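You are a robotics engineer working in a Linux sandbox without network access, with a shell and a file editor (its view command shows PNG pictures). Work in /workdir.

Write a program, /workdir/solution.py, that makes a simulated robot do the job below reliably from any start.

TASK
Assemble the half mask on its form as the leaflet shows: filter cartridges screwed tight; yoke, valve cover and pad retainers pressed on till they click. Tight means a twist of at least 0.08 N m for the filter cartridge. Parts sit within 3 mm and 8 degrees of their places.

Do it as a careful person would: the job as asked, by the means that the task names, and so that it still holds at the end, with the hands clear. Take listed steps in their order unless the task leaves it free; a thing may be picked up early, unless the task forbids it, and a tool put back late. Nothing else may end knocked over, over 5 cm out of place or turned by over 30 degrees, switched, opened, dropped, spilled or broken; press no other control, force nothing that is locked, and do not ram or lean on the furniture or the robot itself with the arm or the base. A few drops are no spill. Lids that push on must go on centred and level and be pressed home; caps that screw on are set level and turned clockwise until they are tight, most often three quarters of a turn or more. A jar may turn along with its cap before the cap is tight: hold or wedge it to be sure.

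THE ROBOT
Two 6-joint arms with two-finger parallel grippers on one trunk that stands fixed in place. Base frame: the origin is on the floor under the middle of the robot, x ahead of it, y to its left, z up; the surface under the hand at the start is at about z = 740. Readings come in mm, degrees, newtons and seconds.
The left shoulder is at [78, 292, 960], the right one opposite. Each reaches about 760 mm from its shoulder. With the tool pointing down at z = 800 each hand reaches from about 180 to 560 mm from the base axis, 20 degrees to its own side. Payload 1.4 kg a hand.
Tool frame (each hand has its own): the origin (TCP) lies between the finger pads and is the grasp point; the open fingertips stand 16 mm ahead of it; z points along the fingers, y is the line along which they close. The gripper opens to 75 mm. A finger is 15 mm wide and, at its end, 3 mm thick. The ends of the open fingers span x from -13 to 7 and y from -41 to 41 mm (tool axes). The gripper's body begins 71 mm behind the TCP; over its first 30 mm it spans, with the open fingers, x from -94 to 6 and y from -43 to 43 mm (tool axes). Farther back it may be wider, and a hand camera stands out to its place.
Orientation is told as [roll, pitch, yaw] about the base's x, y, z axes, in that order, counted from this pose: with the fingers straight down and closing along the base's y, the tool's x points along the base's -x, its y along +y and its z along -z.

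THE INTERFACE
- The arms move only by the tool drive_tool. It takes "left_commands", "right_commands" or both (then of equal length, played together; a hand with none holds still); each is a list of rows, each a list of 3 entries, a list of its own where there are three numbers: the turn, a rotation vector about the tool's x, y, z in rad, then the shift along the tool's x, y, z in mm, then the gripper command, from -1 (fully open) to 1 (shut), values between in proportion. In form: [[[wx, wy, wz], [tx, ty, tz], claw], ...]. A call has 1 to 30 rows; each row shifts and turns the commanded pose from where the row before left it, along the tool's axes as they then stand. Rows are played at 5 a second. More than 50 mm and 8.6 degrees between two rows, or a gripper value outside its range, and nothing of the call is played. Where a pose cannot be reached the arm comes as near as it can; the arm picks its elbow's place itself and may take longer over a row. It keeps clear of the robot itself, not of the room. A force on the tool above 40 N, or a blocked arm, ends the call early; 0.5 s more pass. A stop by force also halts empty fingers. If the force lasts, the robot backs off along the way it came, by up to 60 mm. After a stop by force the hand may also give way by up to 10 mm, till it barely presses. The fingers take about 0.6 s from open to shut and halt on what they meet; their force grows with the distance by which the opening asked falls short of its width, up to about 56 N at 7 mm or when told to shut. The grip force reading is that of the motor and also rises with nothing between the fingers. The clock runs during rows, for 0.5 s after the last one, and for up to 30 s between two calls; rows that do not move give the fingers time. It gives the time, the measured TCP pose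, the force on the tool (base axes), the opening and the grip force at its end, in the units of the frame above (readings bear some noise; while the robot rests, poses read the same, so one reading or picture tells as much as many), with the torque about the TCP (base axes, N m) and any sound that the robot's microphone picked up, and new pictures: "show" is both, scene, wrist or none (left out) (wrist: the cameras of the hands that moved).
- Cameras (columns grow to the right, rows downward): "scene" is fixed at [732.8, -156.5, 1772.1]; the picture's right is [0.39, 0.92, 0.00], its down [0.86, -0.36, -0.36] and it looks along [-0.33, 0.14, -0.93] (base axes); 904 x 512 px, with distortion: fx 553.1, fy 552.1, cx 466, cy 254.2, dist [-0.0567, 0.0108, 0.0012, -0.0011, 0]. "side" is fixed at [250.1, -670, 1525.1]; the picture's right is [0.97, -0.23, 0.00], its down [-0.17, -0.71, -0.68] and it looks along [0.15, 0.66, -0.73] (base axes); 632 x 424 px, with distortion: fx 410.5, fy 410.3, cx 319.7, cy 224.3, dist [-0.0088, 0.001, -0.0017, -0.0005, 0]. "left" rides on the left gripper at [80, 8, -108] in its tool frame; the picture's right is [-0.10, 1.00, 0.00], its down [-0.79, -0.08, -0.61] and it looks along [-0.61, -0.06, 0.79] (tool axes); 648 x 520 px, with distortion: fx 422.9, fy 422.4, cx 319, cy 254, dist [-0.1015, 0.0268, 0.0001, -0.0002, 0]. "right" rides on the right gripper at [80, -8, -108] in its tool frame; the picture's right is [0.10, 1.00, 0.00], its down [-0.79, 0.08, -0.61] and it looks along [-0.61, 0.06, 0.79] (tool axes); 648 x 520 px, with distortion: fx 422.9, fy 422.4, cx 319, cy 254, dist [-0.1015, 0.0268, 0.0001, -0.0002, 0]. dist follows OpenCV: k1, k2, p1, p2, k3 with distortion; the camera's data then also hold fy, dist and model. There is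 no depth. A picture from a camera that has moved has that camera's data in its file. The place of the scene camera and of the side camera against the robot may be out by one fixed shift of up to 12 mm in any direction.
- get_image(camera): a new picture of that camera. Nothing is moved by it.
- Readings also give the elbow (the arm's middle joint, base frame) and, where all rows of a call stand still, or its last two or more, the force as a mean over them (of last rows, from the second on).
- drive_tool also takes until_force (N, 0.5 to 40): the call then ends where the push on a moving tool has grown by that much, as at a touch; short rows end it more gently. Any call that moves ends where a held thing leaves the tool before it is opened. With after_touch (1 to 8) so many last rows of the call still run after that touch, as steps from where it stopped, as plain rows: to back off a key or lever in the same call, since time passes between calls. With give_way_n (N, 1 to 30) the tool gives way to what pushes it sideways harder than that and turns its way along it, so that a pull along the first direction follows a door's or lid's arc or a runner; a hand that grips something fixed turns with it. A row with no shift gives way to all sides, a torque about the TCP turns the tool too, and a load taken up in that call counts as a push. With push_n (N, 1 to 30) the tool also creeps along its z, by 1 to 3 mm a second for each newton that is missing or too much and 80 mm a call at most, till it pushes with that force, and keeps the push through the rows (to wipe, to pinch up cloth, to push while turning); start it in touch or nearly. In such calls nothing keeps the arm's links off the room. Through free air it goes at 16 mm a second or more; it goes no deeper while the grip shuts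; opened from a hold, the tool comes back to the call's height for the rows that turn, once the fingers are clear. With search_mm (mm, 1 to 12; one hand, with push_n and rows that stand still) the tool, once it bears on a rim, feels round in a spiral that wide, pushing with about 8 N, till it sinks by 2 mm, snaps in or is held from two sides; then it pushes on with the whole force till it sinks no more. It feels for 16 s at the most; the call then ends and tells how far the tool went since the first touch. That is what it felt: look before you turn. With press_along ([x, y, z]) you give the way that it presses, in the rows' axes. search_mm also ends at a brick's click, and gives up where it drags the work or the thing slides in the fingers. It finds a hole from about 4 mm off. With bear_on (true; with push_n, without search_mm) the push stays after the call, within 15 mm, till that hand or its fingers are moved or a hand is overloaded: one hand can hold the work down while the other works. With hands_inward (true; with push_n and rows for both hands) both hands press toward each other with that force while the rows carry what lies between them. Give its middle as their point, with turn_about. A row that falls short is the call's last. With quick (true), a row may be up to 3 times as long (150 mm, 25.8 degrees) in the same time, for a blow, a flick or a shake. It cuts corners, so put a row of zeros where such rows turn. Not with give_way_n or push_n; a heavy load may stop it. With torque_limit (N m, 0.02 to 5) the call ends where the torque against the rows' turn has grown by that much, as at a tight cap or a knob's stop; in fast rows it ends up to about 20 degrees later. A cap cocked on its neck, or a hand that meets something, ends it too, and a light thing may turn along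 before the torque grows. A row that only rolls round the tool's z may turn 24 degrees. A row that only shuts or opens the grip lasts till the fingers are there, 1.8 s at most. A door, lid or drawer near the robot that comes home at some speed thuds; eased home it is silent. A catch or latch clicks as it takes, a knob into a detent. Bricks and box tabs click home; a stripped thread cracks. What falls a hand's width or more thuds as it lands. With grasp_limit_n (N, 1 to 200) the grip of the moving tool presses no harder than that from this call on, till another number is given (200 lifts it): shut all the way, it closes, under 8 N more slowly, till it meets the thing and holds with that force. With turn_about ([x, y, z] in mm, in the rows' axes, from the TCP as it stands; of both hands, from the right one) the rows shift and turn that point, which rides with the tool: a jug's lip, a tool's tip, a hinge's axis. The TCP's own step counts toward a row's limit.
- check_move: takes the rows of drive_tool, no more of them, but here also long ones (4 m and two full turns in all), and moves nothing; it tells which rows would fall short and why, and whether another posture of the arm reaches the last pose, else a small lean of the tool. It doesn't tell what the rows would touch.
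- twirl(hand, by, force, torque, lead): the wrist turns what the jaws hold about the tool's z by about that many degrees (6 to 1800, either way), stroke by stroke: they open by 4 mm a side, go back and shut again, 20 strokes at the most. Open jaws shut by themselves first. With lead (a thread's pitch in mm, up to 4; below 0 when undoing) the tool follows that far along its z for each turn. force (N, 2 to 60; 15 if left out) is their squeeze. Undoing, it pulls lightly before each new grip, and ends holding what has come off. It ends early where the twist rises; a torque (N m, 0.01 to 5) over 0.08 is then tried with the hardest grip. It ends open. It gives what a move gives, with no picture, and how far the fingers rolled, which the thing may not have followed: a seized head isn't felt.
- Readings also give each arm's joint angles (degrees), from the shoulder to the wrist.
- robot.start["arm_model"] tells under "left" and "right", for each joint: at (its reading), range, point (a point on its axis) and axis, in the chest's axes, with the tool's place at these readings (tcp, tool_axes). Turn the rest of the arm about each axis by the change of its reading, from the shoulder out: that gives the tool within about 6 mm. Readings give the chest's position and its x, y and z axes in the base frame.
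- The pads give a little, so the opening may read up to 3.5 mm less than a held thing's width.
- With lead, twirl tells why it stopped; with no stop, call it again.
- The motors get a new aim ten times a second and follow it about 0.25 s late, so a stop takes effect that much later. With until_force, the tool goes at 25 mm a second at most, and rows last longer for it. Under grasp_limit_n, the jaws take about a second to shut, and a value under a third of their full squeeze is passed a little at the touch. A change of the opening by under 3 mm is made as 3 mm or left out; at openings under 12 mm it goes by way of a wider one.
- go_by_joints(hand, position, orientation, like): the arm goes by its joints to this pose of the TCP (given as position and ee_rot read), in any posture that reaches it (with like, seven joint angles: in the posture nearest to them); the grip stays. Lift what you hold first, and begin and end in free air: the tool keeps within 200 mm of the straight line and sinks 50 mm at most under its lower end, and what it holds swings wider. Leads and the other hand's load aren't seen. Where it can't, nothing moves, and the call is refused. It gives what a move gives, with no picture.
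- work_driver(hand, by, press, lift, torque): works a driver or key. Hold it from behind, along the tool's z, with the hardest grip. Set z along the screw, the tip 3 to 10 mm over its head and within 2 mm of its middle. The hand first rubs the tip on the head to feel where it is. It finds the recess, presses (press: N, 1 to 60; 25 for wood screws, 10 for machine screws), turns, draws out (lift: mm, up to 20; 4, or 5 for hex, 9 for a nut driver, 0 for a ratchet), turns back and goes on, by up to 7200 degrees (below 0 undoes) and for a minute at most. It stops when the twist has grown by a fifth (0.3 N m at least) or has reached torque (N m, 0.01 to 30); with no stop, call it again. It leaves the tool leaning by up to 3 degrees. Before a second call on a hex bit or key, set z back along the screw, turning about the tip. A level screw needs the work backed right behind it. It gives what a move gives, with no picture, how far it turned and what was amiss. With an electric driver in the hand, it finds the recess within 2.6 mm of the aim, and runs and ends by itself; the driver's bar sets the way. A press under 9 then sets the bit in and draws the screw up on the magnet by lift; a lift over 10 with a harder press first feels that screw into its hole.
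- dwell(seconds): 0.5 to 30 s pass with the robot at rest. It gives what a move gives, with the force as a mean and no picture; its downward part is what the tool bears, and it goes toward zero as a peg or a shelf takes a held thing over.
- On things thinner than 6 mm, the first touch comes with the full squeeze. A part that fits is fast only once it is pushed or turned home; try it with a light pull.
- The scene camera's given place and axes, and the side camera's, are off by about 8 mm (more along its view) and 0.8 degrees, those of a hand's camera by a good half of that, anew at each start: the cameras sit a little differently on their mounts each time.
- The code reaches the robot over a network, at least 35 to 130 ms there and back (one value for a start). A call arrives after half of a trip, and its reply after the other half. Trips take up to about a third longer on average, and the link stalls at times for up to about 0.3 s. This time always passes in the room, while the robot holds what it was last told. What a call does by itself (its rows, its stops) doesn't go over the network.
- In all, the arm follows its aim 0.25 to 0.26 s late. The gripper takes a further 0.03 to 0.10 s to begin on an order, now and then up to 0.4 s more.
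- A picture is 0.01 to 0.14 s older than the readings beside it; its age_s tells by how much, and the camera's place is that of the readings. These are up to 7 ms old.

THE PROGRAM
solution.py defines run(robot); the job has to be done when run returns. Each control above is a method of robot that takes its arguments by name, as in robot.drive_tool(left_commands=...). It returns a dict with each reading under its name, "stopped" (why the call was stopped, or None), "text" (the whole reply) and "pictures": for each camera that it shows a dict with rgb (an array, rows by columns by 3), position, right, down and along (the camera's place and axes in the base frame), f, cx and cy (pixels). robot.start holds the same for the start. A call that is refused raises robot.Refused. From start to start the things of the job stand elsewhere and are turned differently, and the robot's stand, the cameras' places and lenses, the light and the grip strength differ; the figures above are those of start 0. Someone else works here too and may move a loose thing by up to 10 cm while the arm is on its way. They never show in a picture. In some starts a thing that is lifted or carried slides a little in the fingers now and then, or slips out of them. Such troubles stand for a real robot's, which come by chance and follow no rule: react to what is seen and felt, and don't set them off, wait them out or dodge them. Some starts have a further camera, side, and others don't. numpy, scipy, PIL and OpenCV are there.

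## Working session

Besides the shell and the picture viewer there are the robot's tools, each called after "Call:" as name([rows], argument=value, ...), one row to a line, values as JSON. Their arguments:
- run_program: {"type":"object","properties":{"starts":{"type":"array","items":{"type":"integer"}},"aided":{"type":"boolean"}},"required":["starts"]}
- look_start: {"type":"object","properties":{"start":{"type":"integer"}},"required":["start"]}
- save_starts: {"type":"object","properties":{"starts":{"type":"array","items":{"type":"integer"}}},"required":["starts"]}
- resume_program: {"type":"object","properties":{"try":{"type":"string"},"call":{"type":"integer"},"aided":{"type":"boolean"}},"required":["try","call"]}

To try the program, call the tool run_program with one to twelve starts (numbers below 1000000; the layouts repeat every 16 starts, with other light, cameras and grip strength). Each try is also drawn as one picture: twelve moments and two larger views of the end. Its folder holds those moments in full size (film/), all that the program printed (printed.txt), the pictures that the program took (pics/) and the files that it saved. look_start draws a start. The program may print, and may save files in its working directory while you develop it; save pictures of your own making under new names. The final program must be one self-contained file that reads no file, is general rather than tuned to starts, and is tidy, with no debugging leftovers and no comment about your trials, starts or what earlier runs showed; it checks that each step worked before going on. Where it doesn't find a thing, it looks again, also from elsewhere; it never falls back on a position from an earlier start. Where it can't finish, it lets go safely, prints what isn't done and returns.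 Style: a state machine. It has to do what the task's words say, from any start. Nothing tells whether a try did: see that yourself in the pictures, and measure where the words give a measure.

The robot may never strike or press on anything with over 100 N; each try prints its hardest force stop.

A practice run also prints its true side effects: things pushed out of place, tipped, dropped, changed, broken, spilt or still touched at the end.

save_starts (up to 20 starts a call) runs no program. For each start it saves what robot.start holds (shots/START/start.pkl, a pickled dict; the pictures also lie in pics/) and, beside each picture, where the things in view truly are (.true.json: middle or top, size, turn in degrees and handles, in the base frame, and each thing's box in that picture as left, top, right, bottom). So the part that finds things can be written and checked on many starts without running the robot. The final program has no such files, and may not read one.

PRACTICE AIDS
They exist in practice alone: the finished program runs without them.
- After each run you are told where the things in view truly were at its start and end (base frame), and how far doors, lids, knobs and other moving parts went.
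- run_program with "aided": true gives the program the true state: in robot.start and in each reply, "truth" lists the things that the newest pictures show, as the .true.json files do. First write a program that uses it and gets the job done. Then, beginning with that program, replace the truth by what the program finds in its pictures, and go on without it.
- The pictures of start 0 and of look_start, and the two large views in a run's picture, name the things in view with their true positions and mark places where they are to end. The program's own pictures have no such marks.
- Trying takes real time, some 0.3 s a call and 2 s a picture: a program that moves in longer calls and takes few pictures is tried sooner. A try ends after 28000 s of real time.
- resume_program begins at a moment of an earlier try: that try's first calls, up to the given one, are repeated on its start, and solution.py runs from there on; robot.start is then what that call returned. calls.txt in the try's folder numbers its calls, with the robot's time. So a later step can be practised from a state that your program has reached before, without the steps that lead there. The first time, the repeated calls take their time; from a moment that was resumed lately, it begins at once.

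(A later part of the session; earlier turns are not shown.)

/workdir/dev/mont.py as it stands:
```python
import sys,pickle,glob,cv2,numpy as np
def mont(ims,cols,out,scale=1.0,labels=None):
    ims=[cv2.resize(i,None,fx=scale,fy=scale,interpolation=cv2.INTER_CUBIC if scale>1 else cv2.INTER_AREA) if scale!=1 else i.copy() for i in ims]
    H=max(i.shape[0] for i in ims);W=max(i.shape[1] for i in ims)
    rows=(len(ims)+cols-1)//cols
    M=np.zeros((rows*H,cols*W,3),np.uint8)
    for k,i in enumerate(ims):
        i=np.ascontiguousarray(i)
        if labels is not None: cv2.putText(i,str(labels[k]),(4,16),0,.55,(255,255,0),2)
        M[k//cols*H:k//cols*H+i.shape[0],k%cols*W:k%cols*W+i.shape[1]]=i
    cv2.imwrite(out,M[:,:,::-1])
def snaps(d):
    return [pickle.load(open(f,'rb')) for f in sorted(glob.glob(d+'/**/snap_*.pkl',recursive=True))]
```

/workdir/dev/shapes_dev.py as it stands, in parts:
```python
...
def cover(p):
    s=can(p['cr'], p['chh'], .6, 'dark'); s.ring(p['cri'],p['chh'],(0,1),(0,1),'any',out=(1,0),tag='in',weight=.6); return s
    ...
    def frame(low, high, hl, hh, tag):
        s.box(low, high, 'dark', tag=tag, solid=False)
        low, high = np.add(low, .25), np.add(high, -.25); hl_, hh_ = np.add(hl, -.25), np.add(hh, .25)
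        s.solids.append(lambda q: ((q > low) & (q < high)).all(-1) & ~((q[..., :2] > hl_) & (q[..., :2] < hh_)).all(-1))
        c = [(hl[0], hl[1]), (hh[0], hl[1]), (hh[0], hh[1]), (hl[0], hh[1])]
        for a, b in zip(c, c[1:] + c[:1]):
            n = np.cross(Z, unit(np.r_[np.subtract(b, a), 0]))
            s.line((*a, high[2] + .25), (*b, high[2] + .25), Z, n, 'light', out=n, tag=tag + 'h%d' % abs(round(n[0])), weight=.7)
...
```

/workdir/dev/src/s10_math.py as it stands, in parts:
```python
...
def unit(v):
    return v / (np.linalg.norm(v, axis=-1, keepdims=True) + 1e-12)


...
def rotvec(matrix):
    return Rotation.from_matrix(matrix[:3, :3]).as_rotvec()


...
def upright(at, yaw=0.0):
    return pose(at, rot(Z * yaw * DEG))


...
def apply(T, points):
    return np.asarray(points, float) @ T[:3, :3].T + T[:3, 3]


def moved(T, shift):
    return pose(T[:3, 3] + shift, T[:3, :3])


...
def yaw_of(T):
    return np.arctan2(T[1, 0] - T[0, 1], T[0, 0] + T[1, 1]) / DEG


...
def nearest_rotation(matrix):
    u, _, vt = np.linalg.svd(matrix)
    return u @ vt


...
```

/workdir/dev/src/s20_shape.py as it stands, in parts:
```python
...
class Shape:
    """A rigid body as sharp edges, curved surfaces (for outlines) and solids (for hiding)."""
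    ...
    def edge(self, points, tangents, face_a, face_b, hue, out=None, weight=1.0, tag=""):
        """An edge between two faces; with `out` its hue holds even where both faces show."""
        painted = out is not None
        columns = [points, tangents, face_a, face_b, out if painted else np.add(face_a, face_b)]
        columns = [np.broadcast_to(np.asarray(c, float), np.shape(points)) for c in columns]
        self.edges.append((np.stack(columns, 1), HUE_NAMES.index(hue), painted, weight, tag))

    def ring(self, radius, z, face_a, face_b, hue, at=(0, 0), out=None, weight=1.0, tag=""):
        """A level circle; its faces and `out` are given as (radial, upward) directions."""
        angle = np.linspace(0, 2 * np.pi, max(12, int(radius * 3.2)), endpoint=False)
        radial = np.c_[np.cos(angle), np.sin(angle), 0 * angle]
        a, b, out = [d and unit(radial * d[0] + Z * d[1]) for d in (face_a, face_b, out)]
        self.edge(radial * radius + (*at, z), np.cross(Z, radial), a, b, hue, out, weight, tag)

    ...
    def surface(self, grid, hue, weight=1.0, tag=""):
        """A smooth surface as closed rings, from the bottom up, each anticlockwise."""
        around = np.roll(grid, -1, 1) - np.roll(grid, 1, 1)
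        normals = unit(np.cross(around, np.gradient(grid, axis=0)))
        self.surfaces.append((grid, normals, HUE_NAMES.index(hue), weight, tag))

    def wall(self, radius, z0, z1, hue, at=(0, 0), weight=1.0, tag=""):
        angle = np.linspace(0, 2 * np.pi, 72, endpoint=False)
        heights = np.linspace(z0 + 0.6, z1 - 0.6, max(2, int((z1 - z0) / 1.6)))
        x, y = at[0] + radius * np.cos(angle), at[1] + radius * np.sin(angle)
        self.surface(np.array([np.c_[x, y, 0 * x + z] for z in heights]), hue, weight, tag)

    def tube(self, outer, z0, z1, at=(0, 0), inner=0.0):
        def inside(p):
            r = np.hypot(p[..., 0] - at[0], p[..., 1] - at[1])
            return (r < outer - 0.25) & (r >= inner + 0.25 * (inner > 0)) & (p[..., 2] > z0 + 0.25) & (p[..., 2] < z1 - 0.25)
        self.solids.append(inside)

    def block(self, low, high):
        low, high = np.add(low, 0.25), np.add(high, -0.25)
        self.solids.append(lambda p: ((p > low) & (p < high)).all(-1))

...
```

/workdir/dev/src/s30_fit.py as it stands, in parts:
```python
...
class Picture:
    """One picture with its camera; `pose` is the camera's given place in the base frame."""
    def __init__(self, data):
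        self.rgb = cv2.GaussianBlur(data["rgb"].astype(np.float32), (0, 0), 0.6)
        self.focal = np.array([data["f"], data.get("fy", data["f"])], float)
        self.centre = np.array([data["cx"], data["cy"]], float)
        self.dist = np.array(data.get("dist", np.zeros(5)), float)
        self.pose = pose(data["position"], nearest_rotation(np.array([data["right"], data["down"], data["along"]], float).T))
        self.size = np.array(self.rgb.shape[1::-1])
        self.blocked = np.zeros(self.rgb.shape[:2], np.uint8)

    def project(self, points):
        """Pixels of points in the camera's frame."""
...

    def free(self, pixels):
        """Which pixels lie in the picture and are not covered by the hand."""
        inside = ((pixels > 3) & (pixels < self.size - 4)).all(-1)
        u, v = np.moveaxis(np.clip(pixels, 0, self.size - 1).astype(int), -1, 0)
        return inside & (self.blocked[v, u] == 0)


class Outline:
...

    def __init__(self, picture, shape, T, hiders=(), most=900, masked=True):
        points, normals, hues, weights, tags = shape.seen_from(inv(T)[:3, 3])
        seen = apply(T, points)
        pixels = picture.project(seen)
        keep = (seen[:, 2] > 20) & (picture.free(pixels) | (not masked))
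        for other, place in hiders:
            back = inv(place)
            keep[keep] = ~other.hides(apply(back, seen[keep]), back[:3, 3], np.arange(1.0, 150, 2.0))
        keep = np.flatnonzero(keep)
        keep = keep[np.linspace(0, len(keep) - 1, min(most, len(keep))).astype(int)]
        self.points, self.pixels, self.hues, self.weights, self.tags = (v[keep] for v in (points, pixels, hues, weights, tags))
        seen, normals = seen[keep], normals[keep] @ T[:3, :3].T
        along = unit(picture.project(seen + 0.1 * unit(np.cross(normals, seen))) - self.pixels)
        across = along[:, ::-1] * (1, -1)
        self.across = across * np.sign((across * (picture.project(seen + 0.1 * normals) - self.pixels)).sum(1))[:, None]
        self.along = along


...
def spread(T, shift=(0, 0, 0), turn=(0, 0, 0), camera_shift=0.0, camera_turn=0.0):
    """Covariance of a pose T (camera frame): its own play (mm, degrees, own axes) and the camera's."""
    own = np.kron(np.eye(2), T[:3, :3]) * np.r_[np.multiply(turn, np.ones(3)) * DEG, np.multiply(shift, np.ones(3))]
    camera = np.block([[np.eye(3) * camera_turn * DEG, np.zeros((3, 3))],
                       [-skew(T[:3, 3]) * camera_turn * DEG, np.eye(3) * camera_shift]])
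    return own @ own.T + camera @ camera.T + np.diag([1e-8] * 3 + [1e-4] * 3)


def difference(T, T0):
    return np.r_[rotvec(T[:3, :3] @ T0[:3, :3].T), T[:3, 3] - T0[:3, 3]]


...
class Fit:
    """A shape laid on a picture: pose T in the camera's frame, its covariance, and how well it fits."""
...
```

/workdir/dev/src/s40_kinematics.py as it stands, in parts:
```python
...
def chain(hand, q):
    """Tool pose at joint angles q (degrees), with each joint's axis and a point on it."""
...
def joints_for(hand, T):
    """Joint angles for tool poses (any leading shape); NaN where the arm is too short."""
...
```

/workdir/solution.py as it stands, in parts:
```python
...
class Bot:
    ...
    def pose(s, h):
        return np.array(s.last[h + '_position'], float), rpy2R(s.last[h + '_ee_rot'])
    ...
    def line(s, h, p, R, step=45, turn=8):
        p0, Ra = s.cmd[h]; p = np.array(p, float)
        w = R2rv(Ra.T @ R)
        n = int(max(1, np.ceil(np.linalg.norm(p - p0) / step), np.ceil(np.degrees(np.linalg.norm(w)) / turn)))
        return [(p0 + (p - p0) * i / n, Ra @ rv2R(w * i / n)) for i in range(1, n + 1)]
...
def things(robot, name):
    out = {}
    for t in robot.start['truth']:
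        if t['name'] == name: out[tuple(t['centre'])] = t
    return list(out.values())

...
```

View /workdir/tmp/m2.png

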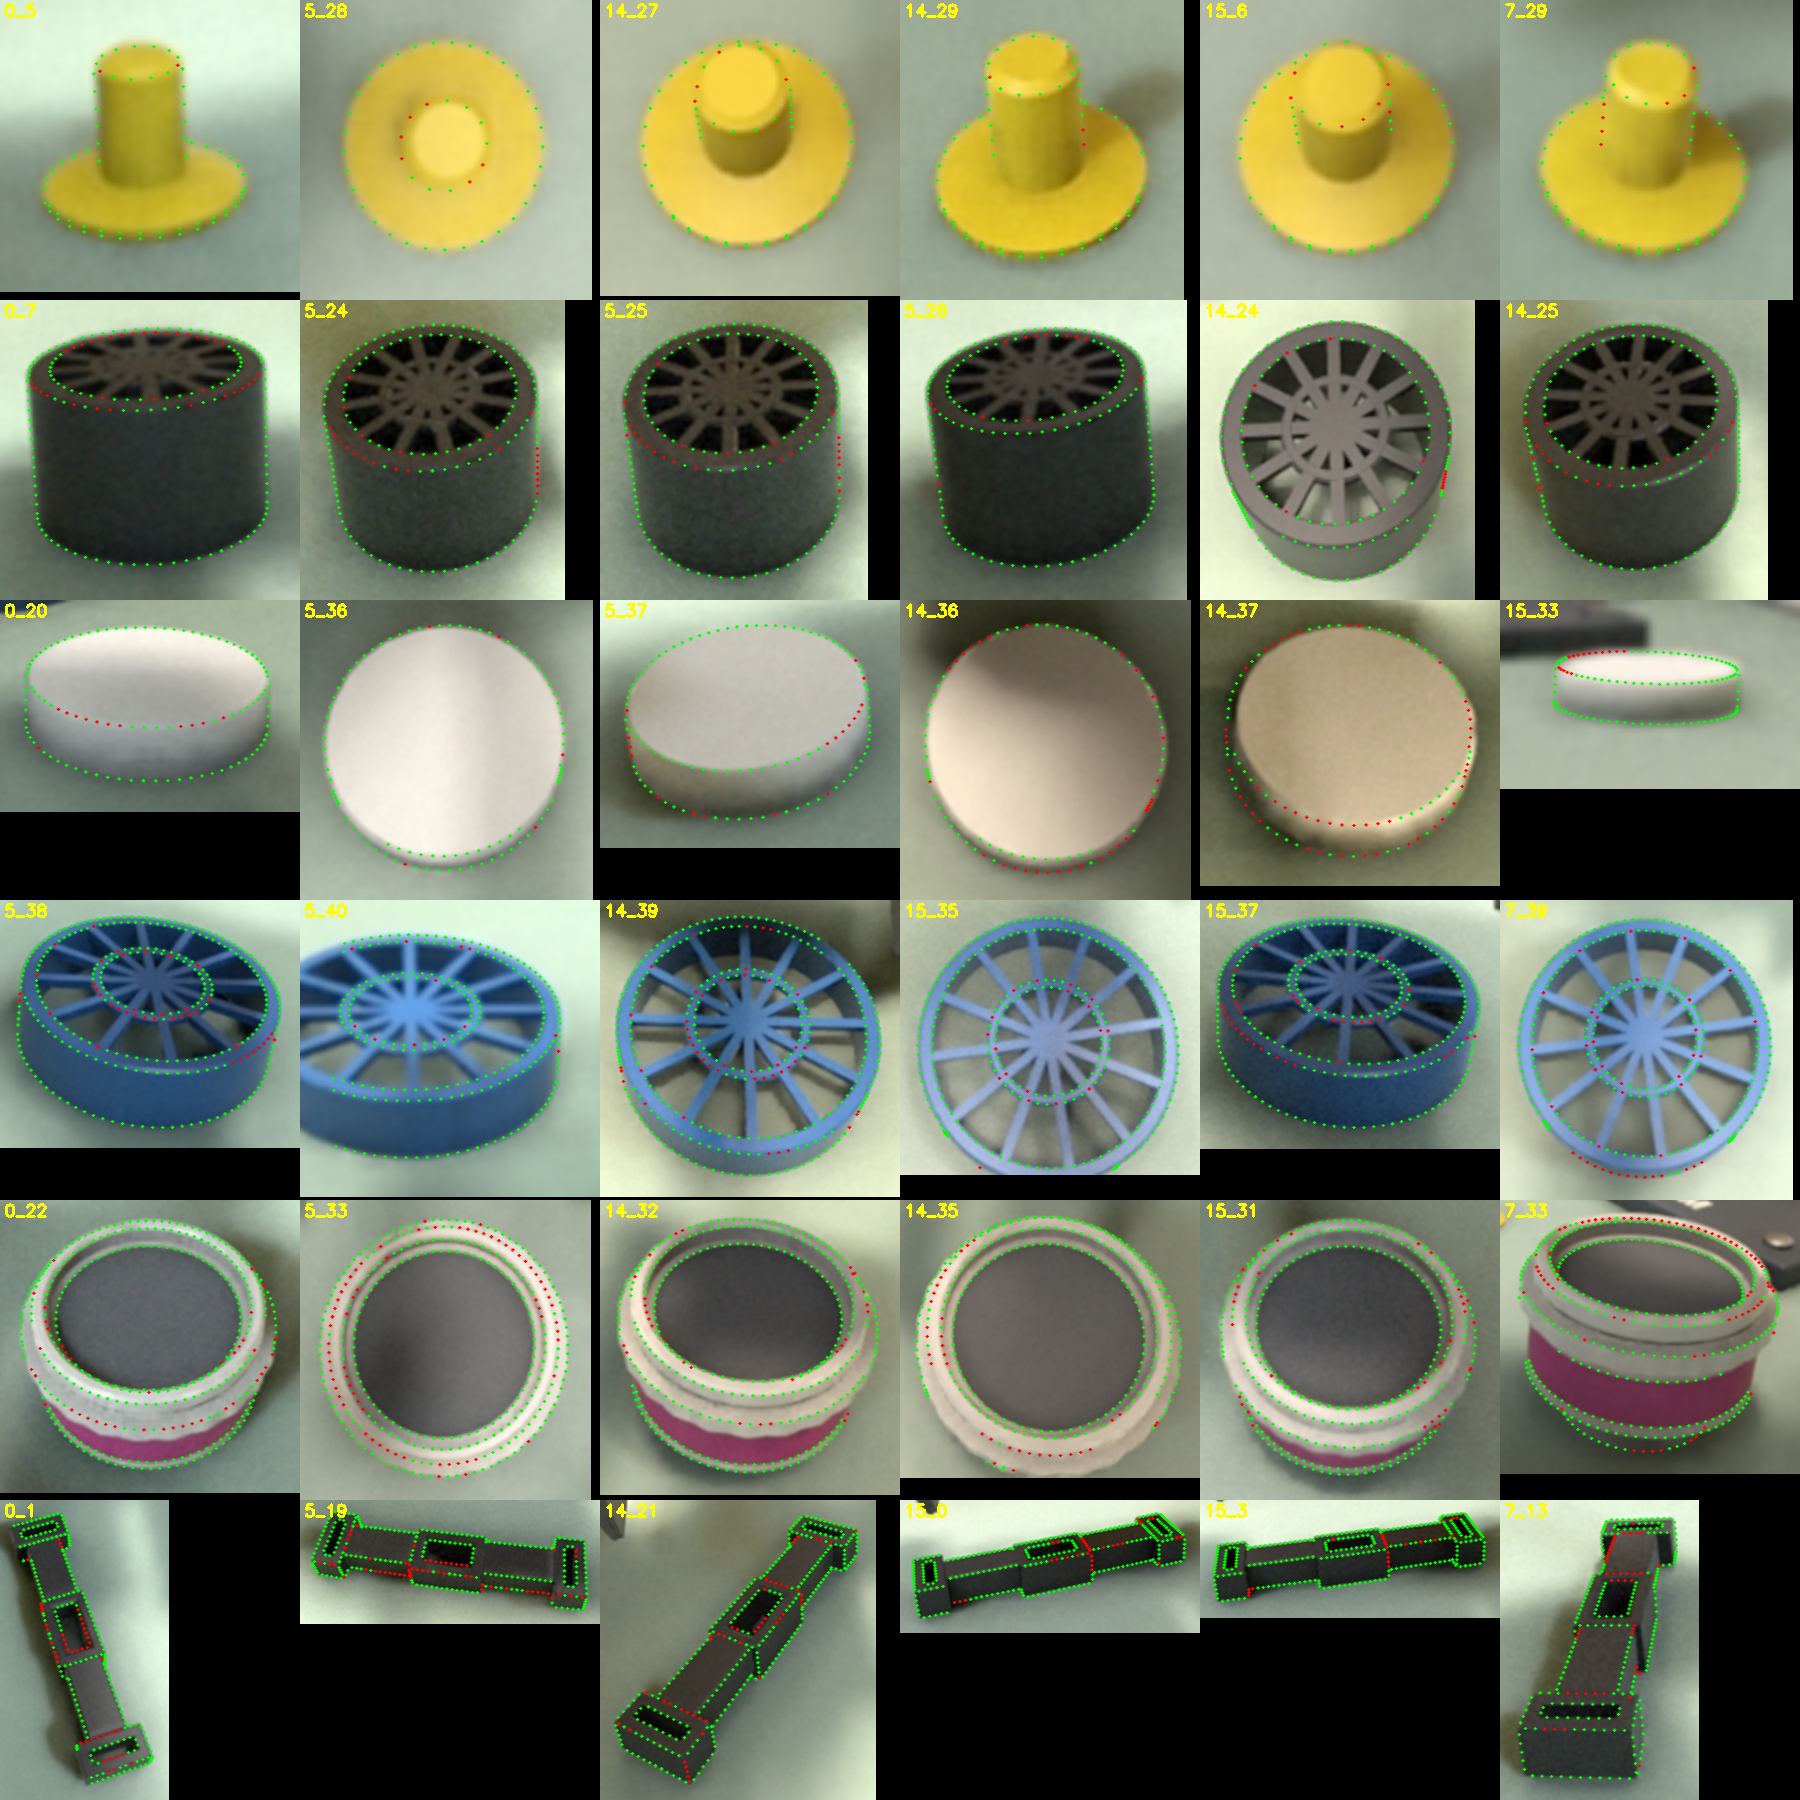

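```bash
cd /workdir/dev; cat > src/s25_parts.py <<'EOF'


# ---------------------------------------------------------------- the parts (origin under the middle, mm)

PORTS = {"left": (2.0, 40.0), "right": (2.0, -40.0), "chin": (-40.0, 0.0)}
LUG = (41.0, 0.0)
PLATE = np.array([95.0, 85.0, 10.0])


def egg(length, width):
    t = np.linspace(0, 2 * np.pi, 96, endpoint=False)
    return np.c_[length * np.cos(t), width * np.sin(t) * (1 - 0.258 * np.cos(t))]


def loft(shape, base, scales, heights):
    """Adds a solid whose sections are scaled copies of `base`, and gives its rings."""
    angles, radii = np.arctan2(base[:, 1], base[:, 0]), np.hypot(*base.T)

    def inside(p):
        limit = np.interp(np.arctan2(p[..., 1], p[..., 0]), angles, radii, period=2 * np.pi)
        return np.hypot(p[..., 0], p[..., 1]) < limit * np.interp(p[..., 2] + 0.5, heights, scales, left=0, right=0) - 0.6

    shape.solids.append(inside)
    return np.array([np.c_[base * k, np.full(len(base), z)] for k, z in zip(scales, heights)])


def dome(shape, base, foot, height, squareness):
    t = np.linspace(0, 1.45, 16)
    return loft(shape, base, np.cos(t) ** squareness[0], foot + height * np.sin(t) ** squareness[1])


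def seam(shape, ring, hue, out):
    tangents = unit(np.roll(ring, -1, 0) - np.roll(ring, 1, 0))
    face = unit(np.cross(tangents, Z) + 0.12 * Z)
    shape.edge(ring, tangents, face, face, hue, out)


def facepiece_shape():
    shape, base, u = Shape(), egg(67.2, 57.16), np.linspace(0, 1, 14)
    skirt = loft(shape, base, 1 - 0.111 * u + 0.11 * u * (1 - u), 41.1 * u)
    shape.surface(skirt[1:], "teal")
    seam(shape, skirt[-1], "teal", Z)
    shape.surface(dome(shape, 0.889 * base, 41.1, 14.3, (0.3, 1.15)), "any", weight=0.4)
    for at in PORTS.values():
        shape.tube(19, 30, 58.6, at)
        shape.tube(15, 40, 62.8, at)
        shape.tube(15, 40, 66.6, at, inner=11.25)
        shape.ring(9.48, 62.8, (0, 1), (0, 1), "dark", at, out=(1, 0))
        shape.ring(11.25, 67, (0, 1), (-1, 0), "dark", at, out=(1, 0))
        shape.ring(14.86, 66.5, (0, 1), (1, 0), "any", at)
        shape.ring(18.98, 58.6, (0, 1), (1, 0), "any", at)
        shape.wall(15.36, 62, 66, "any", at)
        shape.wall(18.98, 46, 58.6, "any", at)
        for (along, across), end, side in itertools.product(((X, Y), (Y, X)), (-1, 1), (-1, 1)):
            middle = np.array([*at, 63.0]) + across * side * 1.24
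            shape.line(middle + along * end * 2.3, middle + along * end * 9, Z, Z, "dark", out=-across * side)
    shape.box((LUG[0] - 3.26, -7.73, 45), (LUG[0] + 3.26, 7.73, 62.1), "any", weight=1.5)
    return shape


def form_shape():
    shape = Shape()
    shape.box((-94.8, -85, 0.6), (94.8, 85, PLATE[2]), "dark", step=4)
    rings = dome(shape, egg(61.8, 51.4) + (0.6, 0), PLATE[2], 35.5, (0.39, 0.73))
    shape.surface(rings, "wood")
    seam(shape, rings[0], "wood", -Z)
    return shape


def valve_shape(hue):
    shape = Shape()
    shape.tube(10.5, 0, 0.9)
    shape.tube(4.4, 0, 15.2)
    shape.ring(10.5, 0, (1, 0), (0, -1), hue)
    shape.ring(10.5, 0.9, (1, 0), (0, 1), hue)
    shape.wall(4.5, 3, 14.6, "any")
    shape.ring(4.2, 15.2, (1, 0), (0, 1), "any")
    return shape


def can_shape(radius, height, bevel, hue, rings=()):
    shape = Shape()
    shape.tube(radius, 0, height - bevel)
    shape.wall(radius, 0, height - 2 * bevel, hue)
    shape.ring(radius, 0, (1, 0), (0, -1), hue)
    shape.ring(radius - bevel, height - bevel, (1, 0), (0, 1), hue)
    for inner in rings:
        shape.ring(inner, height, (0, 1), (0, 1), "any", out=(1, 0), weight=0.5)
    return shape


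def cartridge_shape():
    shape = Shape()
    shape.tube(18, 0, 11)
    shape.tube(26.2, 10.3, 32)
    shape.tube(28.5, 25, 30)
    shape.tube(26.2, 10.3, 35.7, inner=23)
    shape.ring(20.95, 32, (0, 1), (0, 1), "dark", out=(1, 0))
    shape.ring(23, 36, (0, 1), (-1, 0), "dark", out=(1, 0))
    shape.ring(26.1, 35.6, (0, 1), (1, 0), "any")
    shape.ring(28.9, 30.7, (0, 1), (1, 0), "grey", weight=0.4)
    shape.ring(26.2, 12.4, (1, 0), (1, 0), "magenta", out=(0, -1))
    shape.ring(26.2, 23.2, (1, 0), (1, 0), "magenta", out=(0, 1))
    shape.wall(26.25, 12.4, 23.2, "magenta")
    shape.ring(26.5, 10.3, (1, 0), (0, -1), "any", weight=0.5)
    shape.ring(18, 0, (1, 0), (0, -1), "any", weight=0.4)
    return shape


def yoke_shape():
    shape = Shape()
    for middle, half, hole, foot in ((0, (12.1, 7.33), (8.4, 3.76), 0), (-41, (5, 9.92), (1.94, 6.95), 2.3), (41, (5, 9.92), (1.94, 6.95), 2.3)):
        low, high = (middle - half[0], -half[1], foot), (middle + half[0], half[1], 12.05)
        shape.box(low, high, "dark")
        corners = [np.array([middle + i * hole[0], j * hole[1], 12.05]) for i, j in ((-1, -1), (1, -1), (1, 1), (-1, 1))]
        for a, b in zip(corners, corners[1:] + corners[:1]):
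            inward = np.cross(Z, unit(b - a))
            shape.line(a, b, Z, inward, "light", out=inward, weight=0.7)
    for end, side, (z, face) in itertools.product((-1, 1), (-1, 1), ((2.7, -Z), (12.0, Z))):
        shape.line((12.1 * end, 5.74 * side, z), (36 * end, 5.74 * side, z), side * Y, face, "dark")
    shape.block((-37, -5.74, 2.7), (37, 5.74, 12))
    return shape


# ---------------------------------------------------------------- the hand (tool frame, mm)

SIDE = {"left": 1.0, "right": -1.0}
TIP = np.array([7.0, 0.0, 16.0])


def camera_mount(hand):
    s = SIDE[hand]
    axes = [[-0.0976 * s, 0.9952, 0], [-0.7869, -0.0772 * s, -0.6123], [-0.6093, -0.06 * s, 0.7906]]
    return pose((79.95, 7.9 * s, -107.4), nearest_rotation(np.transpose(axes)))


def finger_corners(width, side):
    """A finger's corners: outer edge from the base to the tip, then the pad's far edge back to the base."""
    corners = np.array([[7, 24.1, -60], [7.08, 24.08, -51], [7, 7.39, -10.66], [7, 2.69, 16],
                        [7, -0.2, 16], [-6.4, -0.14, 16], [-62.15, 2.26, -50], [-70, 3, -60], [7, 2.7, -60]])
    corners[:, 1] = side * (width / 2 + corners[:, 1])
    return corners


def fingers_shape(hand, width):
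    """The outline of the open fingers, by which a hand's camera finds its own place."""
    shape = Shape()
    for side in (-1, 1):
        c = finger_corners(width, side)
        for a, b, share, out in ((2, 1, 0.8, Y), (3, 2, 1, Y), (4, 5, 1, -Y), (5, 6, 0.6, -Y)):
            shape.line(c[a], c[a] + share * (c[b] - c[a]), X, X, "dark", out=out * side, step=1.2)
        shape.line(c[3], c[4], X, X, "dark", out=Z)
    carrier = [(6.5, SIDE[hand] * (width / 2 - inward), -62.08) for inward in (33, 20)]
    shape.line(*carrier, X, X, "dark", out=Z, step=1.2)
    return shape
EOF
sed -i '/^SIDE = /d' src/s40_kinematics.py
python - <<'EOF'
import re
s=open('src/s30_fit.py').read()
s=s.replace('''        self.blocked = np.zeros(self.rgb.shape[:2], np.uint8)
''','''        self.blocked = np.zeros(self.rgb.shape[:2], np.uint8)
        self.tool = None
''')
s=s.replace('''    def free(self, pixels):
        """Which pixels lie in the picture and are not covered by the hand."""
        inside = ((pixels > 3) & (pixels < self.size - 4)).all(-1)
        u, v = np.moveaxis(np.clip(pixels, 0, self.size - 1).astype(int), -1, 0)
        return inside & (self.blocked[v, u] == 0)
''','''    def mask_hand(self, eye, width):
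        """Mark what the hand covers; `eye` is the camera's pose in the tool frame."""
        self.tool, patches = eye, [[(6.5, y, z) for y, z in ((-75, -62), (75, -62), (75, -105), (-75, -105))]]
        for side in (-1, 1):
            corners = finger_corners(width, side)
            patches += [corners[[0, 1, 2, 3, 4, 8]], corners[4:], corners[:8]]
        for corners in patches:
            border = np.concatenate([np.linspace(a, b, 8) for a, b in zip(corners, np.roll(corners, -1, 0))])
            cv2.fillPoly(self.blocked, [np.rint(self.project(apply(inv(eye), border))).astype(np.int32)], 1)
        self.blocked = cv2.dilate(self.blocked, np.ones((7, 7), np.uint8))

    def shows(self, points):
        """Which points (camera frame) lie in the picture and are not behind the hand."""
        pixels = self.project(points)
        inside = ((pixels > 3) & (pixels < self.size - 4)).all(-1) & (points[..., 2] > 20)
        u, v = np.moveaxis(np.clip(pixels, 0, self.size - 1).astype(int), -1, 0)
        in_front = self.tool is not None and apply(self.tool, points)[..., 0] > TIP[0] + 3
        return inside & ((self.blocked[v, u] == 0) | in_front)
''')
s=s.replace("hiders=(), most=900, masked=True):","hiders=(), most=900):").replace("keep = (seen[:, 2] > 20) & (picture.free(pixels) | (not masked))","keep = picture.shows(seen)")
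open('src/s30_fit.py','w').write(s)
EOF
cat > src/s50_map.py <<'EOF'


# ---------------------------------------------------------------- what is known about the room and the arms

class Map:
    """A Kalman filter over the arms' joint offsets, the table's height and the places of standing things."""

    OFFSETS = {"left": slice(0, 6), "right": slice(6, 12)}
    SAG = np.array([0, 0.12, 0.04, 1.0, 0.8, 0]) / 100
    PLAY = np.array([0.2, 0.14, 0.14, 0.2, 0.2, 0.25])

    def __init__(self):
        self.state = np.r_[np.tile([0, -1.0, 0, -0.2, 0, 0], 2), 740.0]
        self.cover = np.diag(np.r_[np.tile([1.0, 1.2, 1.3, 1.8, 1.6, 2.2], 2), 2.5] ** 2)

    @property
    def table(self):
        return self.state[12]

    def joint_error(self, hand, q):
        """True minus read joint angles: fixed offsets, and the sag under the hand's weight."""
        T, axes, points = chain(hand, q)
        levers = (axes * np.cross(apply(T, (-35, 0, -120)) - points, -Z)).sum(1)
        return self.state[self.OFFSETS[hand]] + self.SAG * levers

    def add(self):
        """Room for one more thing: x, y, height over the table, yaw."""
        self.state, self.cover = np.pad(self.state, (0, 4)), np.pad(self.cover, (0, 4))
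        return slice(len(self.state) - 4, len(self.state))

    def put(self, slot, T, doubt):
        self.state[slot] = (*T[:2, 3], T[2, 3] - self.table, yaw_of(T))
        self.cover[slot], self.cover[:, slot] = 0, 0
        self.cover[slot, slot] = np.diag(np.square(doubt))

    def place(self, slot):
        x, y, lift, yaw = self.state[slot]
        return upright((x, y, self.table + lift), yaw)

    def predict(self, view, slot):
        """A thing's pose in a hand camera's frame, its covariance, and its slopes against the state."""
        tool, axes, points = chain(view.hand, view.q + self.joint_error(view.hand, view.q))
        back, place = inv(tool @ view.tool), self.place(slot)
        R, T = back[:3, :3], back @ place
        H = np.zeros((6, len(self.state)))
        joints = -DEG * np.vstack([R @ axes.T, R @ np.cross(axes, place[:3, 3] - points).T])
        H[:, self.OFFSETS[view.hand]] = joints
        H[3:, 12] = R @ Z
        H[:, slot] = np.block([[np.zeros((3, 3)), DEG * R[:, 2:]], [R, np.zeros((3, 1))]])
        noise = (joints * self.PLAY) @ (joints * self.PLAY).T + spread(T, 0.3, (0.2, 0.2, 0.1), 0.5, 0.15)
        return T, H @ self.cover @ H.T + noise, H

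    def learn(self, view, slot, fit):
        T, S, H = self.predict(view, slot)
        gain = self.cover @ H.T @ np.linalg.inv(S)
        self.state += gain @ difference(fit.T, T)
        self.cover -= gain @ (S - fit.covariance) @ gain.T
EOF
cat > src/s60_arm.py <<'EOF'


# ---------------------------------------------------------------- moving an arm

class Trouble(Exception):
    """A step did not work out."""


def eased(n):
    """n shares from just above 0 up to 1, slow at both ends."""
    t = np.arange(1, n + 1) / n
    return t - 0.6 * np.sin(2 * np.pi * t) / (2 * np.pi)


def between(A, B, share):
    return pose(A[:3, 3] + share * (B[:3, 3] - A[:3, 3]), A[:3, :3] @ rot(share * rotvec(A[:3, :3].T @ B[:3, :3])))


def apart(A, B):
    """Distance (mm) and angle (degrees) between two poses."""
    return np.linalg.norm(A[:3, 3] - B[:3, 3]), np.linalg.norm(rotvec(A[:3, :3].T @ B[:3, :3])) / DEG


class Arm:
    """One arm, moved in true poses: joint offsets and friction are made up for here."""

    def __init__(self, robot, readings, room, hand):
        self.robot, self.readings, self.room, self.hand = robot, readings, room, hand
        self.aim, self.claw = self.read, -1.0
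        self.friction = np.outer((1, -1), (0.22, 0.4, 0.25, 0.25, 0.25, 0.25))
        self.eye, self.eye_doubt = camera_mount(hand), spread(inv(camera_mount(hand)), 0, 0, 5.0, 0.3)
        self.reply = {}

    def reading(self, name):
        return self.readings[f"{self.hand}_{name}"]

    @property
    def read(self):
        return pose(self.reading("position"), Rotation.from_euler("xyz", self.reading("ee_rot"), degrees=True).as_matrix() @ DOWN)

    @property
    def q(self):
        """The true joint angles."""
        q = joints_for(self.hand, self.read)
        return q + self.room.joint_error(self.hand, q)

    @property
    def tool(self):
        return chain(self.hand, self.q)[0]

    @property
    def width(self):
        return self.reading("grip_width")

    def call(self, control, **arguments):
        self.reply = getattr(self.robot, control)(**arguments)
        self.readings.update(self.reply)
        return self.reply

    def play(self, aims, **options):
        """Send aims (in the motors' own terms) as rows; gives the reason of an early stop, if any."""
        rows = []
        for aim in aims:
            distance, angle = apart(self.aim, aim)
            count = int(max(distance / 48, angle / 8.3)) + 1
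            for T in [between(self.aim, aim, (k + 1) / count) for k in range(count)]:
                step, self.aim = inv(self.aim) @ T, T
                rows.append([rotvec(step).tolist(), step[:3, 3].tolist(), float(self.claw)])
        for first in range(0, len(rows), 30):
            reply = self.call("drive_tool", **{self.hand + "_commands": rows[first:first + 30]}, **options)
            stop = reply["stopped"] or next((key for key in reply if "out of reach" in key), None)
            if stop:
                self.aim = self.read
                return stop
        return None

    def follow(self, path, **options):
        """Follow true joint angles, leading each joint by its friction."""
        now = joints_for(self.hand, self.read)
        lead, run, aims = joints_for(self.hand, self.aim) - now, np.zeros(6), []
        for q in path:
            wanted = q - self.room.joint_error(self.hand, q - self.room.joint_error(self.hand, q))
            step = np.where(np.abs(wanted - now) > 0.025, wanted - now, 0)
            lead = np.where(step > 0, self.friction[0], np.where(step < 0, self.friction[1], lead))
            run, now = np.where(step * run < 0, step, run + step), now + step
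            aims.append(chain(self.hand, now + lead)[0])
        stop = self.play(aims + aims[-1:], **options)
        if not stop and not options:
            lead = joints_for(self.hand, self.aim) - joints_for(self.hand, self.read)
            for row, moved_that_way in zip(self.friction, (run > 0.5, run < -0.5)):
                row += 0.3 * np.clip(lead - row, -0.3, 0.3) * moved_that_way
        return stop

    def line_to(self, T, speed=30.0):
        """Joint angles along the straight way to a pose, `speed` mm a row apart."""
        start = self.tool
        distance, angle = apart(start, T)
        return joints_for(self.hand, np.array([between(start, T, s) for s in eased(int(max(distance, 6 * angle) / speed * 1.4) + 1)]))

    def move(self, T, speed=30.0, **options):
        path = self.line_to(T, speed)
        if np.isnan(path).any():
            raise Trouble("a pose is out of reach")
        return self.follow(path, **options)

    def settle(self, T, within=0.6, tries=4):
        for _ in range(tries):
            distance, angle = apart(self.tool, T)
            if distance < within and angle < within:
                break
            self.move(T)

    def grip(self, width, **options):
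        """Set the opening (mm) without moving the arm."""
        self.claw = float(np.clip(1 - 2 * width / 75.5, -1, 1))
        return self.play([self.aim] * 3, **options)

    def view(self):
        """A new picture from this hand, with the joint readings that belong to it."""
        picture = Picture(self.robot.get_image(camera=self.hand)["pictures"][self.hand])
        picture.hand, picture.q = self.hand, joints_for(self.hand, picture.pose @ inv(camera_mount(self.hand)))
        if self.width > 60 and np.trace(self.eye_doubt[3:, 3:]) > 0.02:
            self.find_eye(picture)
        picture.mask_hand(self.eye, self.width)
        return picture

    def find_eye(self, picture):
        """Place the camera on the hand by the outline of the open fingers."""
        unknown = np.trace(self.eye_doubt[3:, 3:]) > 9
        fit = Fit(picture, fingers_shape(self.hand, self.width), inv(self.eye), self.eye_doubt,
                  search=56 * unknown, reaches=(20, 12, 7, 4, 3) if unknown else (4, 3))
        if fit.score > 0.7:
            self.eye, self.eye_doubt = inv(fit.T), fit.covariance
        return fit
EOF
cat > build.sh <<'EOF'
#!/bin/bash
# usage: build.sh extra.py ...   (concatenates src + extras)
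cd /workdir/dev; cat src/s*.py "$@" > ../solution.py; python -c "import ast;ast.parse(open('/workdir/solution.py').read())"
EOF
chmod +x build.sh
cat > x1.py <<'EOF'
import pickle
np.set_printoptions(suppress=True, precision=2, linewidth=200)
def tilted(az, tilt): return rot(Z*az*DEG) @ rot(-Y*tilt*DEG) @ DOWN
def goj(a, T, n=None):
    qa, qb = a.q, joints_for(a.hand, T)
    d, an = apart(a.tool, T); n = int(max(d, 6*an)/25)+1
    return a.follow([qa+(qb-qa)*s for s in eased(n)])
def txt(a): 
    r = a.reply; return {k: v for k, v in r.items() if k not in ('pictures','text','truth') and not k.startswith(('left_','right_','chest'))}
def run(robot):
    rd = dict(robot.start); room = Map(); A = {h: Arm(robot, rd, room, h) for h in SIDE}
    goj(A['left'], pose((300,380,960), tilted(0,15)))
    a = A['right']; a.play([a.aim]*2)
    T0 = pose((450,-100,850), tilted(27,30)); goj(a, T0)
    v = a.view(); print('eye', a.eye[:3,3], np.sqrt(np.diag(a.eye_doubt))[3:])
    rng = np.random.default_rng(0)
    for i in range(6):
        T = moved(T0, rng.uniform(-40,40,3)); goj(a,T); print('big', (a.tool[:3,3]-T[:3,3]))
    print(a.friction)
    for s in (4, 4, 4, 2, 2, 2, 2, 1, 1, 1, 1):
        T = moved(a.tool, unit(rng.normal(size=3))*s); out=[]
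        for k in range(3):
            a.move(T); out.append(a.tool[:3,3]-T[:3,3])
        print('small', s, *out)
    a.grip(0)
    T = pose((440,-110,775), tilted(27,30)); goj(a,T); a.settle(T)
    f0 = np.array(a.reading('force')); print('F0', f0)
    st = a.move(moved(T,-Z*40), speed=2, until_force=2.0); print(st, a.tool[:3,3], a.reading('force'), txt(a))
    for k in range(2):
        a.play([a.aim]*3); print(' rest', a.tool[:3,3], a.reading('force'))
    for k in range(8):
        a.play([moved(a.aim,-Z*3)]); print(' down', 3*(k+1), a.tool[:3,3], a.reading('force'))
    a.play([moved(a.aim,Z*50)]*3); print('up', a.tool[:3,3]-a.aim[:3,3], a.read[:3,3]-a.aim[:3,3], a.reading('force'))
    a.move(moved(T,-Z*12))
    along = (a.aim[:3,:3].T @ -Z).tolist()
    st = a.play([a.aim]*10, push_n=6, press_along=along); print('push', st, a.tool[:3,3], a.read[:3,3]-a.aim[:3,3], a.reading('force'), txt(a))
    a.play([a.aim]*3); print(' rest', a.tool[:3,3], a.reading('force'))
    a.play([moved(a.aim,Z*50)]*3); print('up', a.read[:3,3]-a.aim[:3,3], a.reading('force'))
    print(a.reply['text'])
EOF
./build.sh x1.py
```

```text
(no output)
```

Call:
run_program(starts=[0], aided=true)

```text
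start 0: the program ran to its end; ended at 73 s after 65 calls; force stops 0; side effects: none; picture: runs/009_start0/film.png
truly, at the start (base frame, mm): mask facepiece middle [589.0, 153.0, 773.0], turned -89.0 degrees; inlet valve middle [447.0, 154.0, 748.0], turned 134.0 degrees; inlet valve middle [475.0, 327.0, 748.0], turned -105.0 degrees; outlet valve middle [601.0, 334.0, 748.0], turned -16.0 degrees; dust pad middle [479.0, -238.0, 745.0], turned -161.0 degrees; dust pad middle [655.0, -242.0, 745.0], turned -25.0 degrees; valve cover middle [478.0, 404.0, 752.0], turned -105.0 degrees; strap yoke middle [436.0, 254.0, 746.0], turned 157.0 degrees; filter cartridge middle [302.0, 35.0, 758.0], turned 129.0 degrees; pad retainer middle [370.0, -371.0, 747.0], turned -13.0 degrees; filter cartridge middle [318.0, -79.0, 758.0], turned 15.0 degrees; pad retainer middle [554.0, -184.0, 747.0], turned 179.0 degrees
truly, at the end (base frame, mm): mask facepiece middle [589.0, 153.0, 773.0], turned -89.0 degrees; inlet valve middle [447.0, 154.0, 748.0], turned 134.0 degrees; inlet valve middle [475.0, 327.0, 748.0], turned -105.0 degrees; outlet valve middle [601.0, 334.0, 748.0], turned -16.0 degrees; dust pad middle [479.0, -238.0, 745.0], turned -161.0 degrees; dust pad middle [655.0, -242.0, 745.0], turned -25.0 degrees; valve cover middle [478.0, 404.0, 752.0], turned -105.0 degrees; strap yoke middle [436.0, 254.0, 746.0], turned 157.0 degrees; filter cartridge middle [302.0, 35.0, 758.0], turned 129.0 degrees; pad retainer middle [370.0, -371.0, 747.0], turned -13.0 degrees; filter cartridge middle [318.0, -79.0, 758.0], turned 15.0 degrees; pad retainer middle [554.0, -184.0, 747.0], turned 179.0 degrees; leaflet middle [795.0, 97.0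, 873.0], turned -88.0 degrees
 -0.2   0.69]
small 1 [0.93 0.7  0.53] [-1.75  0.3  -0.37] [0.84 0.4  1.53]
small 1 [1.78 1.68 3.29] [-0.36 -0.18 -1.99] [1.1 0.1 1.3]
small 1 [-0.3   0.02 -0.26] [ 0.51 -0.57 -1.35] [0.49 0.91 0.84]
F0 [ 1.4  0.6 -1.4]
stopped in row 2 (right hand): the force on the tool changed by as much as was asked; the commanded pose now lies on the row's line, as far along as the tool got [ 438.48 -110.16  773.61] [-0.3, 0.0, -0.3] {'stopped': "stopped in row 2 (right hand): the force on the tool changed by as much as was asked; the commanded pose now lies on the row's line, as far along as the tool got", 't': 56.3, "right joints allow a turn about the tool's z of": [120.0, -120.0], 'stopped in row 2 (right hand)': "the force on the tool changed by as much as was asked; the commanded pose now lies on the row's line, as far along as the tool got"}
 rest [ 438.68 -110.36  773.51] [-1.2, -0.8, 0.4]
 rest [ 438.68 -110.36  773.61] [-1.5, 0.5, 0.7]
 down 3 [ 438.72 -110.74  770.22] [-2.6, -1.4, 0.7]
 down 6 [ 439.25 -110.53  766.83] [-1.4, -0.1, 0.7]
 down 9 [ 438.77 -108.82  765.03] [-5.2, -4.3, 2.2]
 down 12 [ 439.8  -110.11  762.74] [-0.8, 0.5, 2.7]
 down 15 [ 439.69 -109.81  762.74] [-1.9, -2.2, 3.8]
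 down 18 [ 439.79 -110.01  762.54] [-2.1, -0.4, 4.6]
 down 21 [ 439.89 -110.11  762.24] [-3.3, -0.5, 7.2]
 down 24 [ 439.9  -110.2   761.84] [-4.7, -3.2, 10.5]
up [0.09 0.24 0.17] [ 0.4  0.4 -2.8] [0.0, -0.9, -0.9]
push None [ 442.   -110.81  761.85] [3.63 1.32 2.78] [-3.7, -1.3, 9.9] {'stopped': None, 't': 70.1, "right joints allow a turn about the tool's z of": [120.0, -120.0]}
 rest [ 442.01 -110.81  761.85] [-3.3, -2.7, 9.8]
up [  2.13  -1.18 -14.92] [-0.5, 0.5, -0.8]
t: 72.7
left_position: [299.8, 380.1, 956.7]
left_ee_rot: [-0.3, -14.6, 0.2]
left_force: [0.5, 1.0, 0.0]
left_mean force: [-0.1, -0.2, -0.06]
left_wrist_torque: [0.04, -0.01, 0.01]
left_grip_width: 74.9
left_finger_force: 0.2
left_joint angles: [-18.6, -7.6, 0.0, 116.2, 57.7, 85.1, -17.9]
left_elbow: [45.8, 295.0, 1222.0]
right_position: [440.5, -113.3, 791.1]
right_ee_rot: [0.3, -28.9, 26.8]
right_force: [-0.5, 0.5, -0.8]
right_mean force: [0.44, 0.44, -2.33]
right_wrist_torque: [0.02, 0.01, -0.01]
right_grip_width: 0.0
right_finger_force: 43.0
right_joint angles: [25.9, 30.7, 0.0, 113.7, 6.8, 89.2, -0.8]
right_elbow: [199.0, -231.9, 1187.0]
right joints allow a turn about the tool's z of: [120.0, -120.0]
chest position: [0.0, 0.0, 959.9]
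chest axes: [[1.0, 0.0, 0.0], [0.0, 1.0, 0.0], [0.0, 0.0, 1.0]]
```

```bash
cd /workdir; head -24 runs/009_start0/printed.txt
```

```text
eye [  80.32  -12.39 -105.72] [0.11 0.09 0.13]
big [ 0.63 -2.33 -0.65]
big [0.94 1.19 2.55]
big [-0.41 -0.73  0.14]
big [ 1.26 -0.2   0.03]
big [-0.26  0.41 -2.54]
big [-2.01 -0.21 -2.05]
[[ 0.18  0.37  0.35  0.25  0.29  0.19]
 [-0.06 -0.45 -0.24 -0.31 -0.25  0.02]]
small 4 [-2.14 -0.39 -0.04] [0.22 0.78 0.54] [ 0.23 -0.2   0.15]
small 4 [-1.51  1.5  -0.7 ] [-1.41  1.5  -0.7 ] [-1.8   1.01 -0.79]
small 4 [0.71 1.58 1.13] [-0.79  0.67  0.92] [1.11 0.28 1.43]
small 2 [ 0.46  0.58 -0.82] [-3.   -1.6  -1.39] [1.53 0.45 1.37]
small 2 [ 0.05  0.41 -0.49] [-1.52 -1.07 -1.07] [-1.23  0.02 -0.98]
small 2 [-0.39 -1.43 -0.34] [0.2  1.16 0.05] [ 0.41 -0.93 -0.74]
small 2 [-1.32 -0.44 -0.92] [1.25 0.14 0.67] [0.65 1.14 0.07]
small 1 [2.13 1.37 4.06] [-0.21 -0.09 -0.41] [ 0.69 -0.2   0.69]
small 1 [0.93 0.7  0.53] [-1.75  0.3  -0.37] [0.84 0.4  1.53]
small 1 [1.78 1.68 3.29] [-0.36 -0.18 -1.99] [1.1 0.1 1.3]
small 1 [-0.3   0.02 -0.26] [ 0.51 -0.57 -1.35] [0.49 0.91 0.84]
F0 [ 1.4  0.6 -1.4]
stopped in row 2 (right hand): the force on the tool changed by as much as was asked; the commanded pose now lies on the row's line, as far along as the tool got [ 438.48 -110.16  773.61] [-0.3, 0.0, -0.3] {'stopped': "stopped in row 2 (right hand): the force on the tool changed by as much as was asked; the commanded pose now lies on the row's line, as far along as the tool got", 't': 56.3, "right joints allow a turn about the tool's z of": [120.0, -120.0], 'stopped in row 2 (right hand)': "the force on the tool changed by as much as was asked; the commanded pose now lies on the row's line, as far along as the tool got"}
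 rest [ 438.68 -110.36  773.51] [-1.2, -0.8, 0.4]
 rest [ 438.68 -110.36  773.61] [-1.5, 0.5, 0.7]
```

```bash
cd /workdir/dev; cat > x0.py <<'EOF'


import pickle
np.set_printoptions(suppress=True, precision=2, linewidth=200)
def tilted(az, tilt): return rot(Z*az*DEG) @ rot(-Y*tilt*DEG) @ DOWN
def goj(a, T, n=None):
    qa, qb = a.q, joints_for(a.hand, T)
    d, an = apart(a.tool, T); n = int(max(d, 6*an)/25)+1
    return a.follow([qa+(qb-qa)*s for s in eased(n)])
def txt(a): 
    r = a.reply; return {k: v for k, v in r.items() if k not in ('pictures','text','truth') and not k.startswith(('left_','right_','chest'))}
EOF
cat > x1.py <<'EOF'
def run(robot):
    rd = dict(robot.start); room = Map(); A = {h: Arm(robot, rd, room, h) for h in SIDE}
    a = A['right']; a.play([a.aim]*2)
    goj(A['left'], pose((300,380,960), tilted(0,15)))
    T0 = pose((540,-60,860), tilted(27,30)); goj(a, T0)
    log=[]
    def step(d, n=1):
        a.play([moved(a.aim, np.array(d,float)*(k+1)/n) for k in range(n)]); log.append((a.aim.copy(), a.read, a.reading('force')))
    for d in ((0,0,0),)*4: step(d)
    for ax in (Y, X, Z):
        for s,n in ((.5,16),(-.5,24)):
            for k in range(n): step(ax*s)
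    for k in range(4): step((0,0,0),5)
    for k in range(4): step((0,0,-6),12)
    for k in range(4): step((0,0,6),3)
    pickle.dump(log,open('log.pkl','wb'))
EOF
./build.sh x0.py x1.py
```

```text
(no output)
```

Call:
run_program(starts=[1])

```text
start 1: the program ran to its end; ended at 131 s after 139 calls; force stops 0; side effects: none; picture: runs/010_start1/film.png
truly, at the start (base frame, mm): mask facepiece middle [506.0, 289.0, 773.0], turned -43.0 degrees; inlet valve middle [543.0, 38.0, 748.0], turned -155.0 degrees; inlet valve middle [643.0, -25.0, 748.0], turned -124.0 degrees; outlet valve middle [573.0, 127.0, 748.0], turned -45.0 degrees; dust pad middle [560.0, -311.0, 745.0], turned -152.0 degrees; dust pad middle [270.0, -260.0, 745.0], turned -14.0 degrees; valve cover middle [272.0, 78.0, 752.0], turned -111.0 degrees; strap yoke middle [624.0, 222.0, 746.0], turned -95.0 degrees; filter cartridge middle [457.0, -241.0, 758.0], turned -162.0 degrees; pad retainer middle [462.0, -346.0, 747.0], turned 83.0 degrees; filter cartridge middle [359.0, -166.0, 758.0], turned -68.0 degrees; pad retainer middle [465.0, -464.0, 747.0], turned -10.0 degrees
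truly, at the end (base frame, mm): mask facepiece middle [506.0, 289.0, 773.0], turned -43.0 degrees; inlet valve middle [543.0, 38.0, 748.0], turned -155.0 degrees; inlet valve middle [643.0, -25.0, 748.0], turned -124.0 degrees; outlet valve middle [573.0, 127.0, 748.0], turned -45.0 degrees; dust pad middle [560.0, -311.0, 745.0], turned -152.0 degrees; dust pad middle [270.0, -260.0, 745.0], turned -14.0 degrees; valve cover middle [272.0, 78.0, 752.0], turned -111.0 degrees; strap yoke middle [624.0, 222.0, 746.0], turned -95.0 degrees; filter cartridge middle [457.0, -241.0, 758.0], turned -162.0 degrees; pad retainer middle [462.0, -346.0, 747.0], turned 83.0 degrees; filter cartridge middle [359.0, -166.0, 758.0], turned -68.0 degrees; pad retainer middle [465.0, -464.0, 747.0], turned -10.0 degrees; leaflet middle [810.0, -144.0, 873.0], turned -90.0 degrees
```

```bash
cd /workdir/dev; python -c "import matplotlib; print(matplotlib.__version__)"; cat > dv2.py <<'EOF'
import glob,pickle,json,os,sys,time
for f in sorted(glob.glob('/workdir/dev/src/s*.py')): exec(compile(open(f).read(), f, 'exec'))
from mont import mont, snaps
np.set_printoptions(suppress=True, precision=2, linewidth=220)
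def plot(series,out,W=900,H=260,cols=2):
    ims=[]
    for name,ys in series:
        im=np.full((H,W,3),255,np.uint8); lo=min(np.min(y) for y in ys); hi=max(np.max(y) for y in ys)+1e-9
        for y,c in zip(ys,((0,0,255),(255,0,0),(0,150,0),(0,0,0))):
            p=np.c_[np.arange(len(y))*(W-20)/len(y)+10,H-10-(np.array(y)-lo)/(hi-lo)*(H-30)].astype(np.int32); cv2.polylines(im,[p],False,c,1,cv2.LINE_AA)
            for q in p: cv2.circle(im,tuple(q),2,c,-1)
        cv2.putText(im,'%s  %.2f..%.2f'%(name,lo,hi),(5,15),0,.5,(0,0,0),1); ims.append(im)
    mont(ims,cols,out)
EOF
python - <<'EOF'
from dv2 import *
L=pickle.load(open('/workdir/runs/010_start1/log.pkl','rb'))
A=np.array([l[0] for l in L]); R=np.array([l[1] for l in L]); qa=joints_for('right',A); qr=joints_for('right',R)
plot([('j%d'%j,[qa[:,j],qr[:,j]]) for j in range(6)]+[('xyz'[j],[A[:,j,3],R[:,j,3]]) for j in range(3)],'../tmp/m0.png')
EOF
```

```text
Traceback (most recent call last):
  File "<string>", line 1, in <module>
    import matplotlib; print(matplotlib.__version__)
    ^^^^^^^^^^^^^^^^^
ModuleNotFoundError: No module named 'matplotlib'
```

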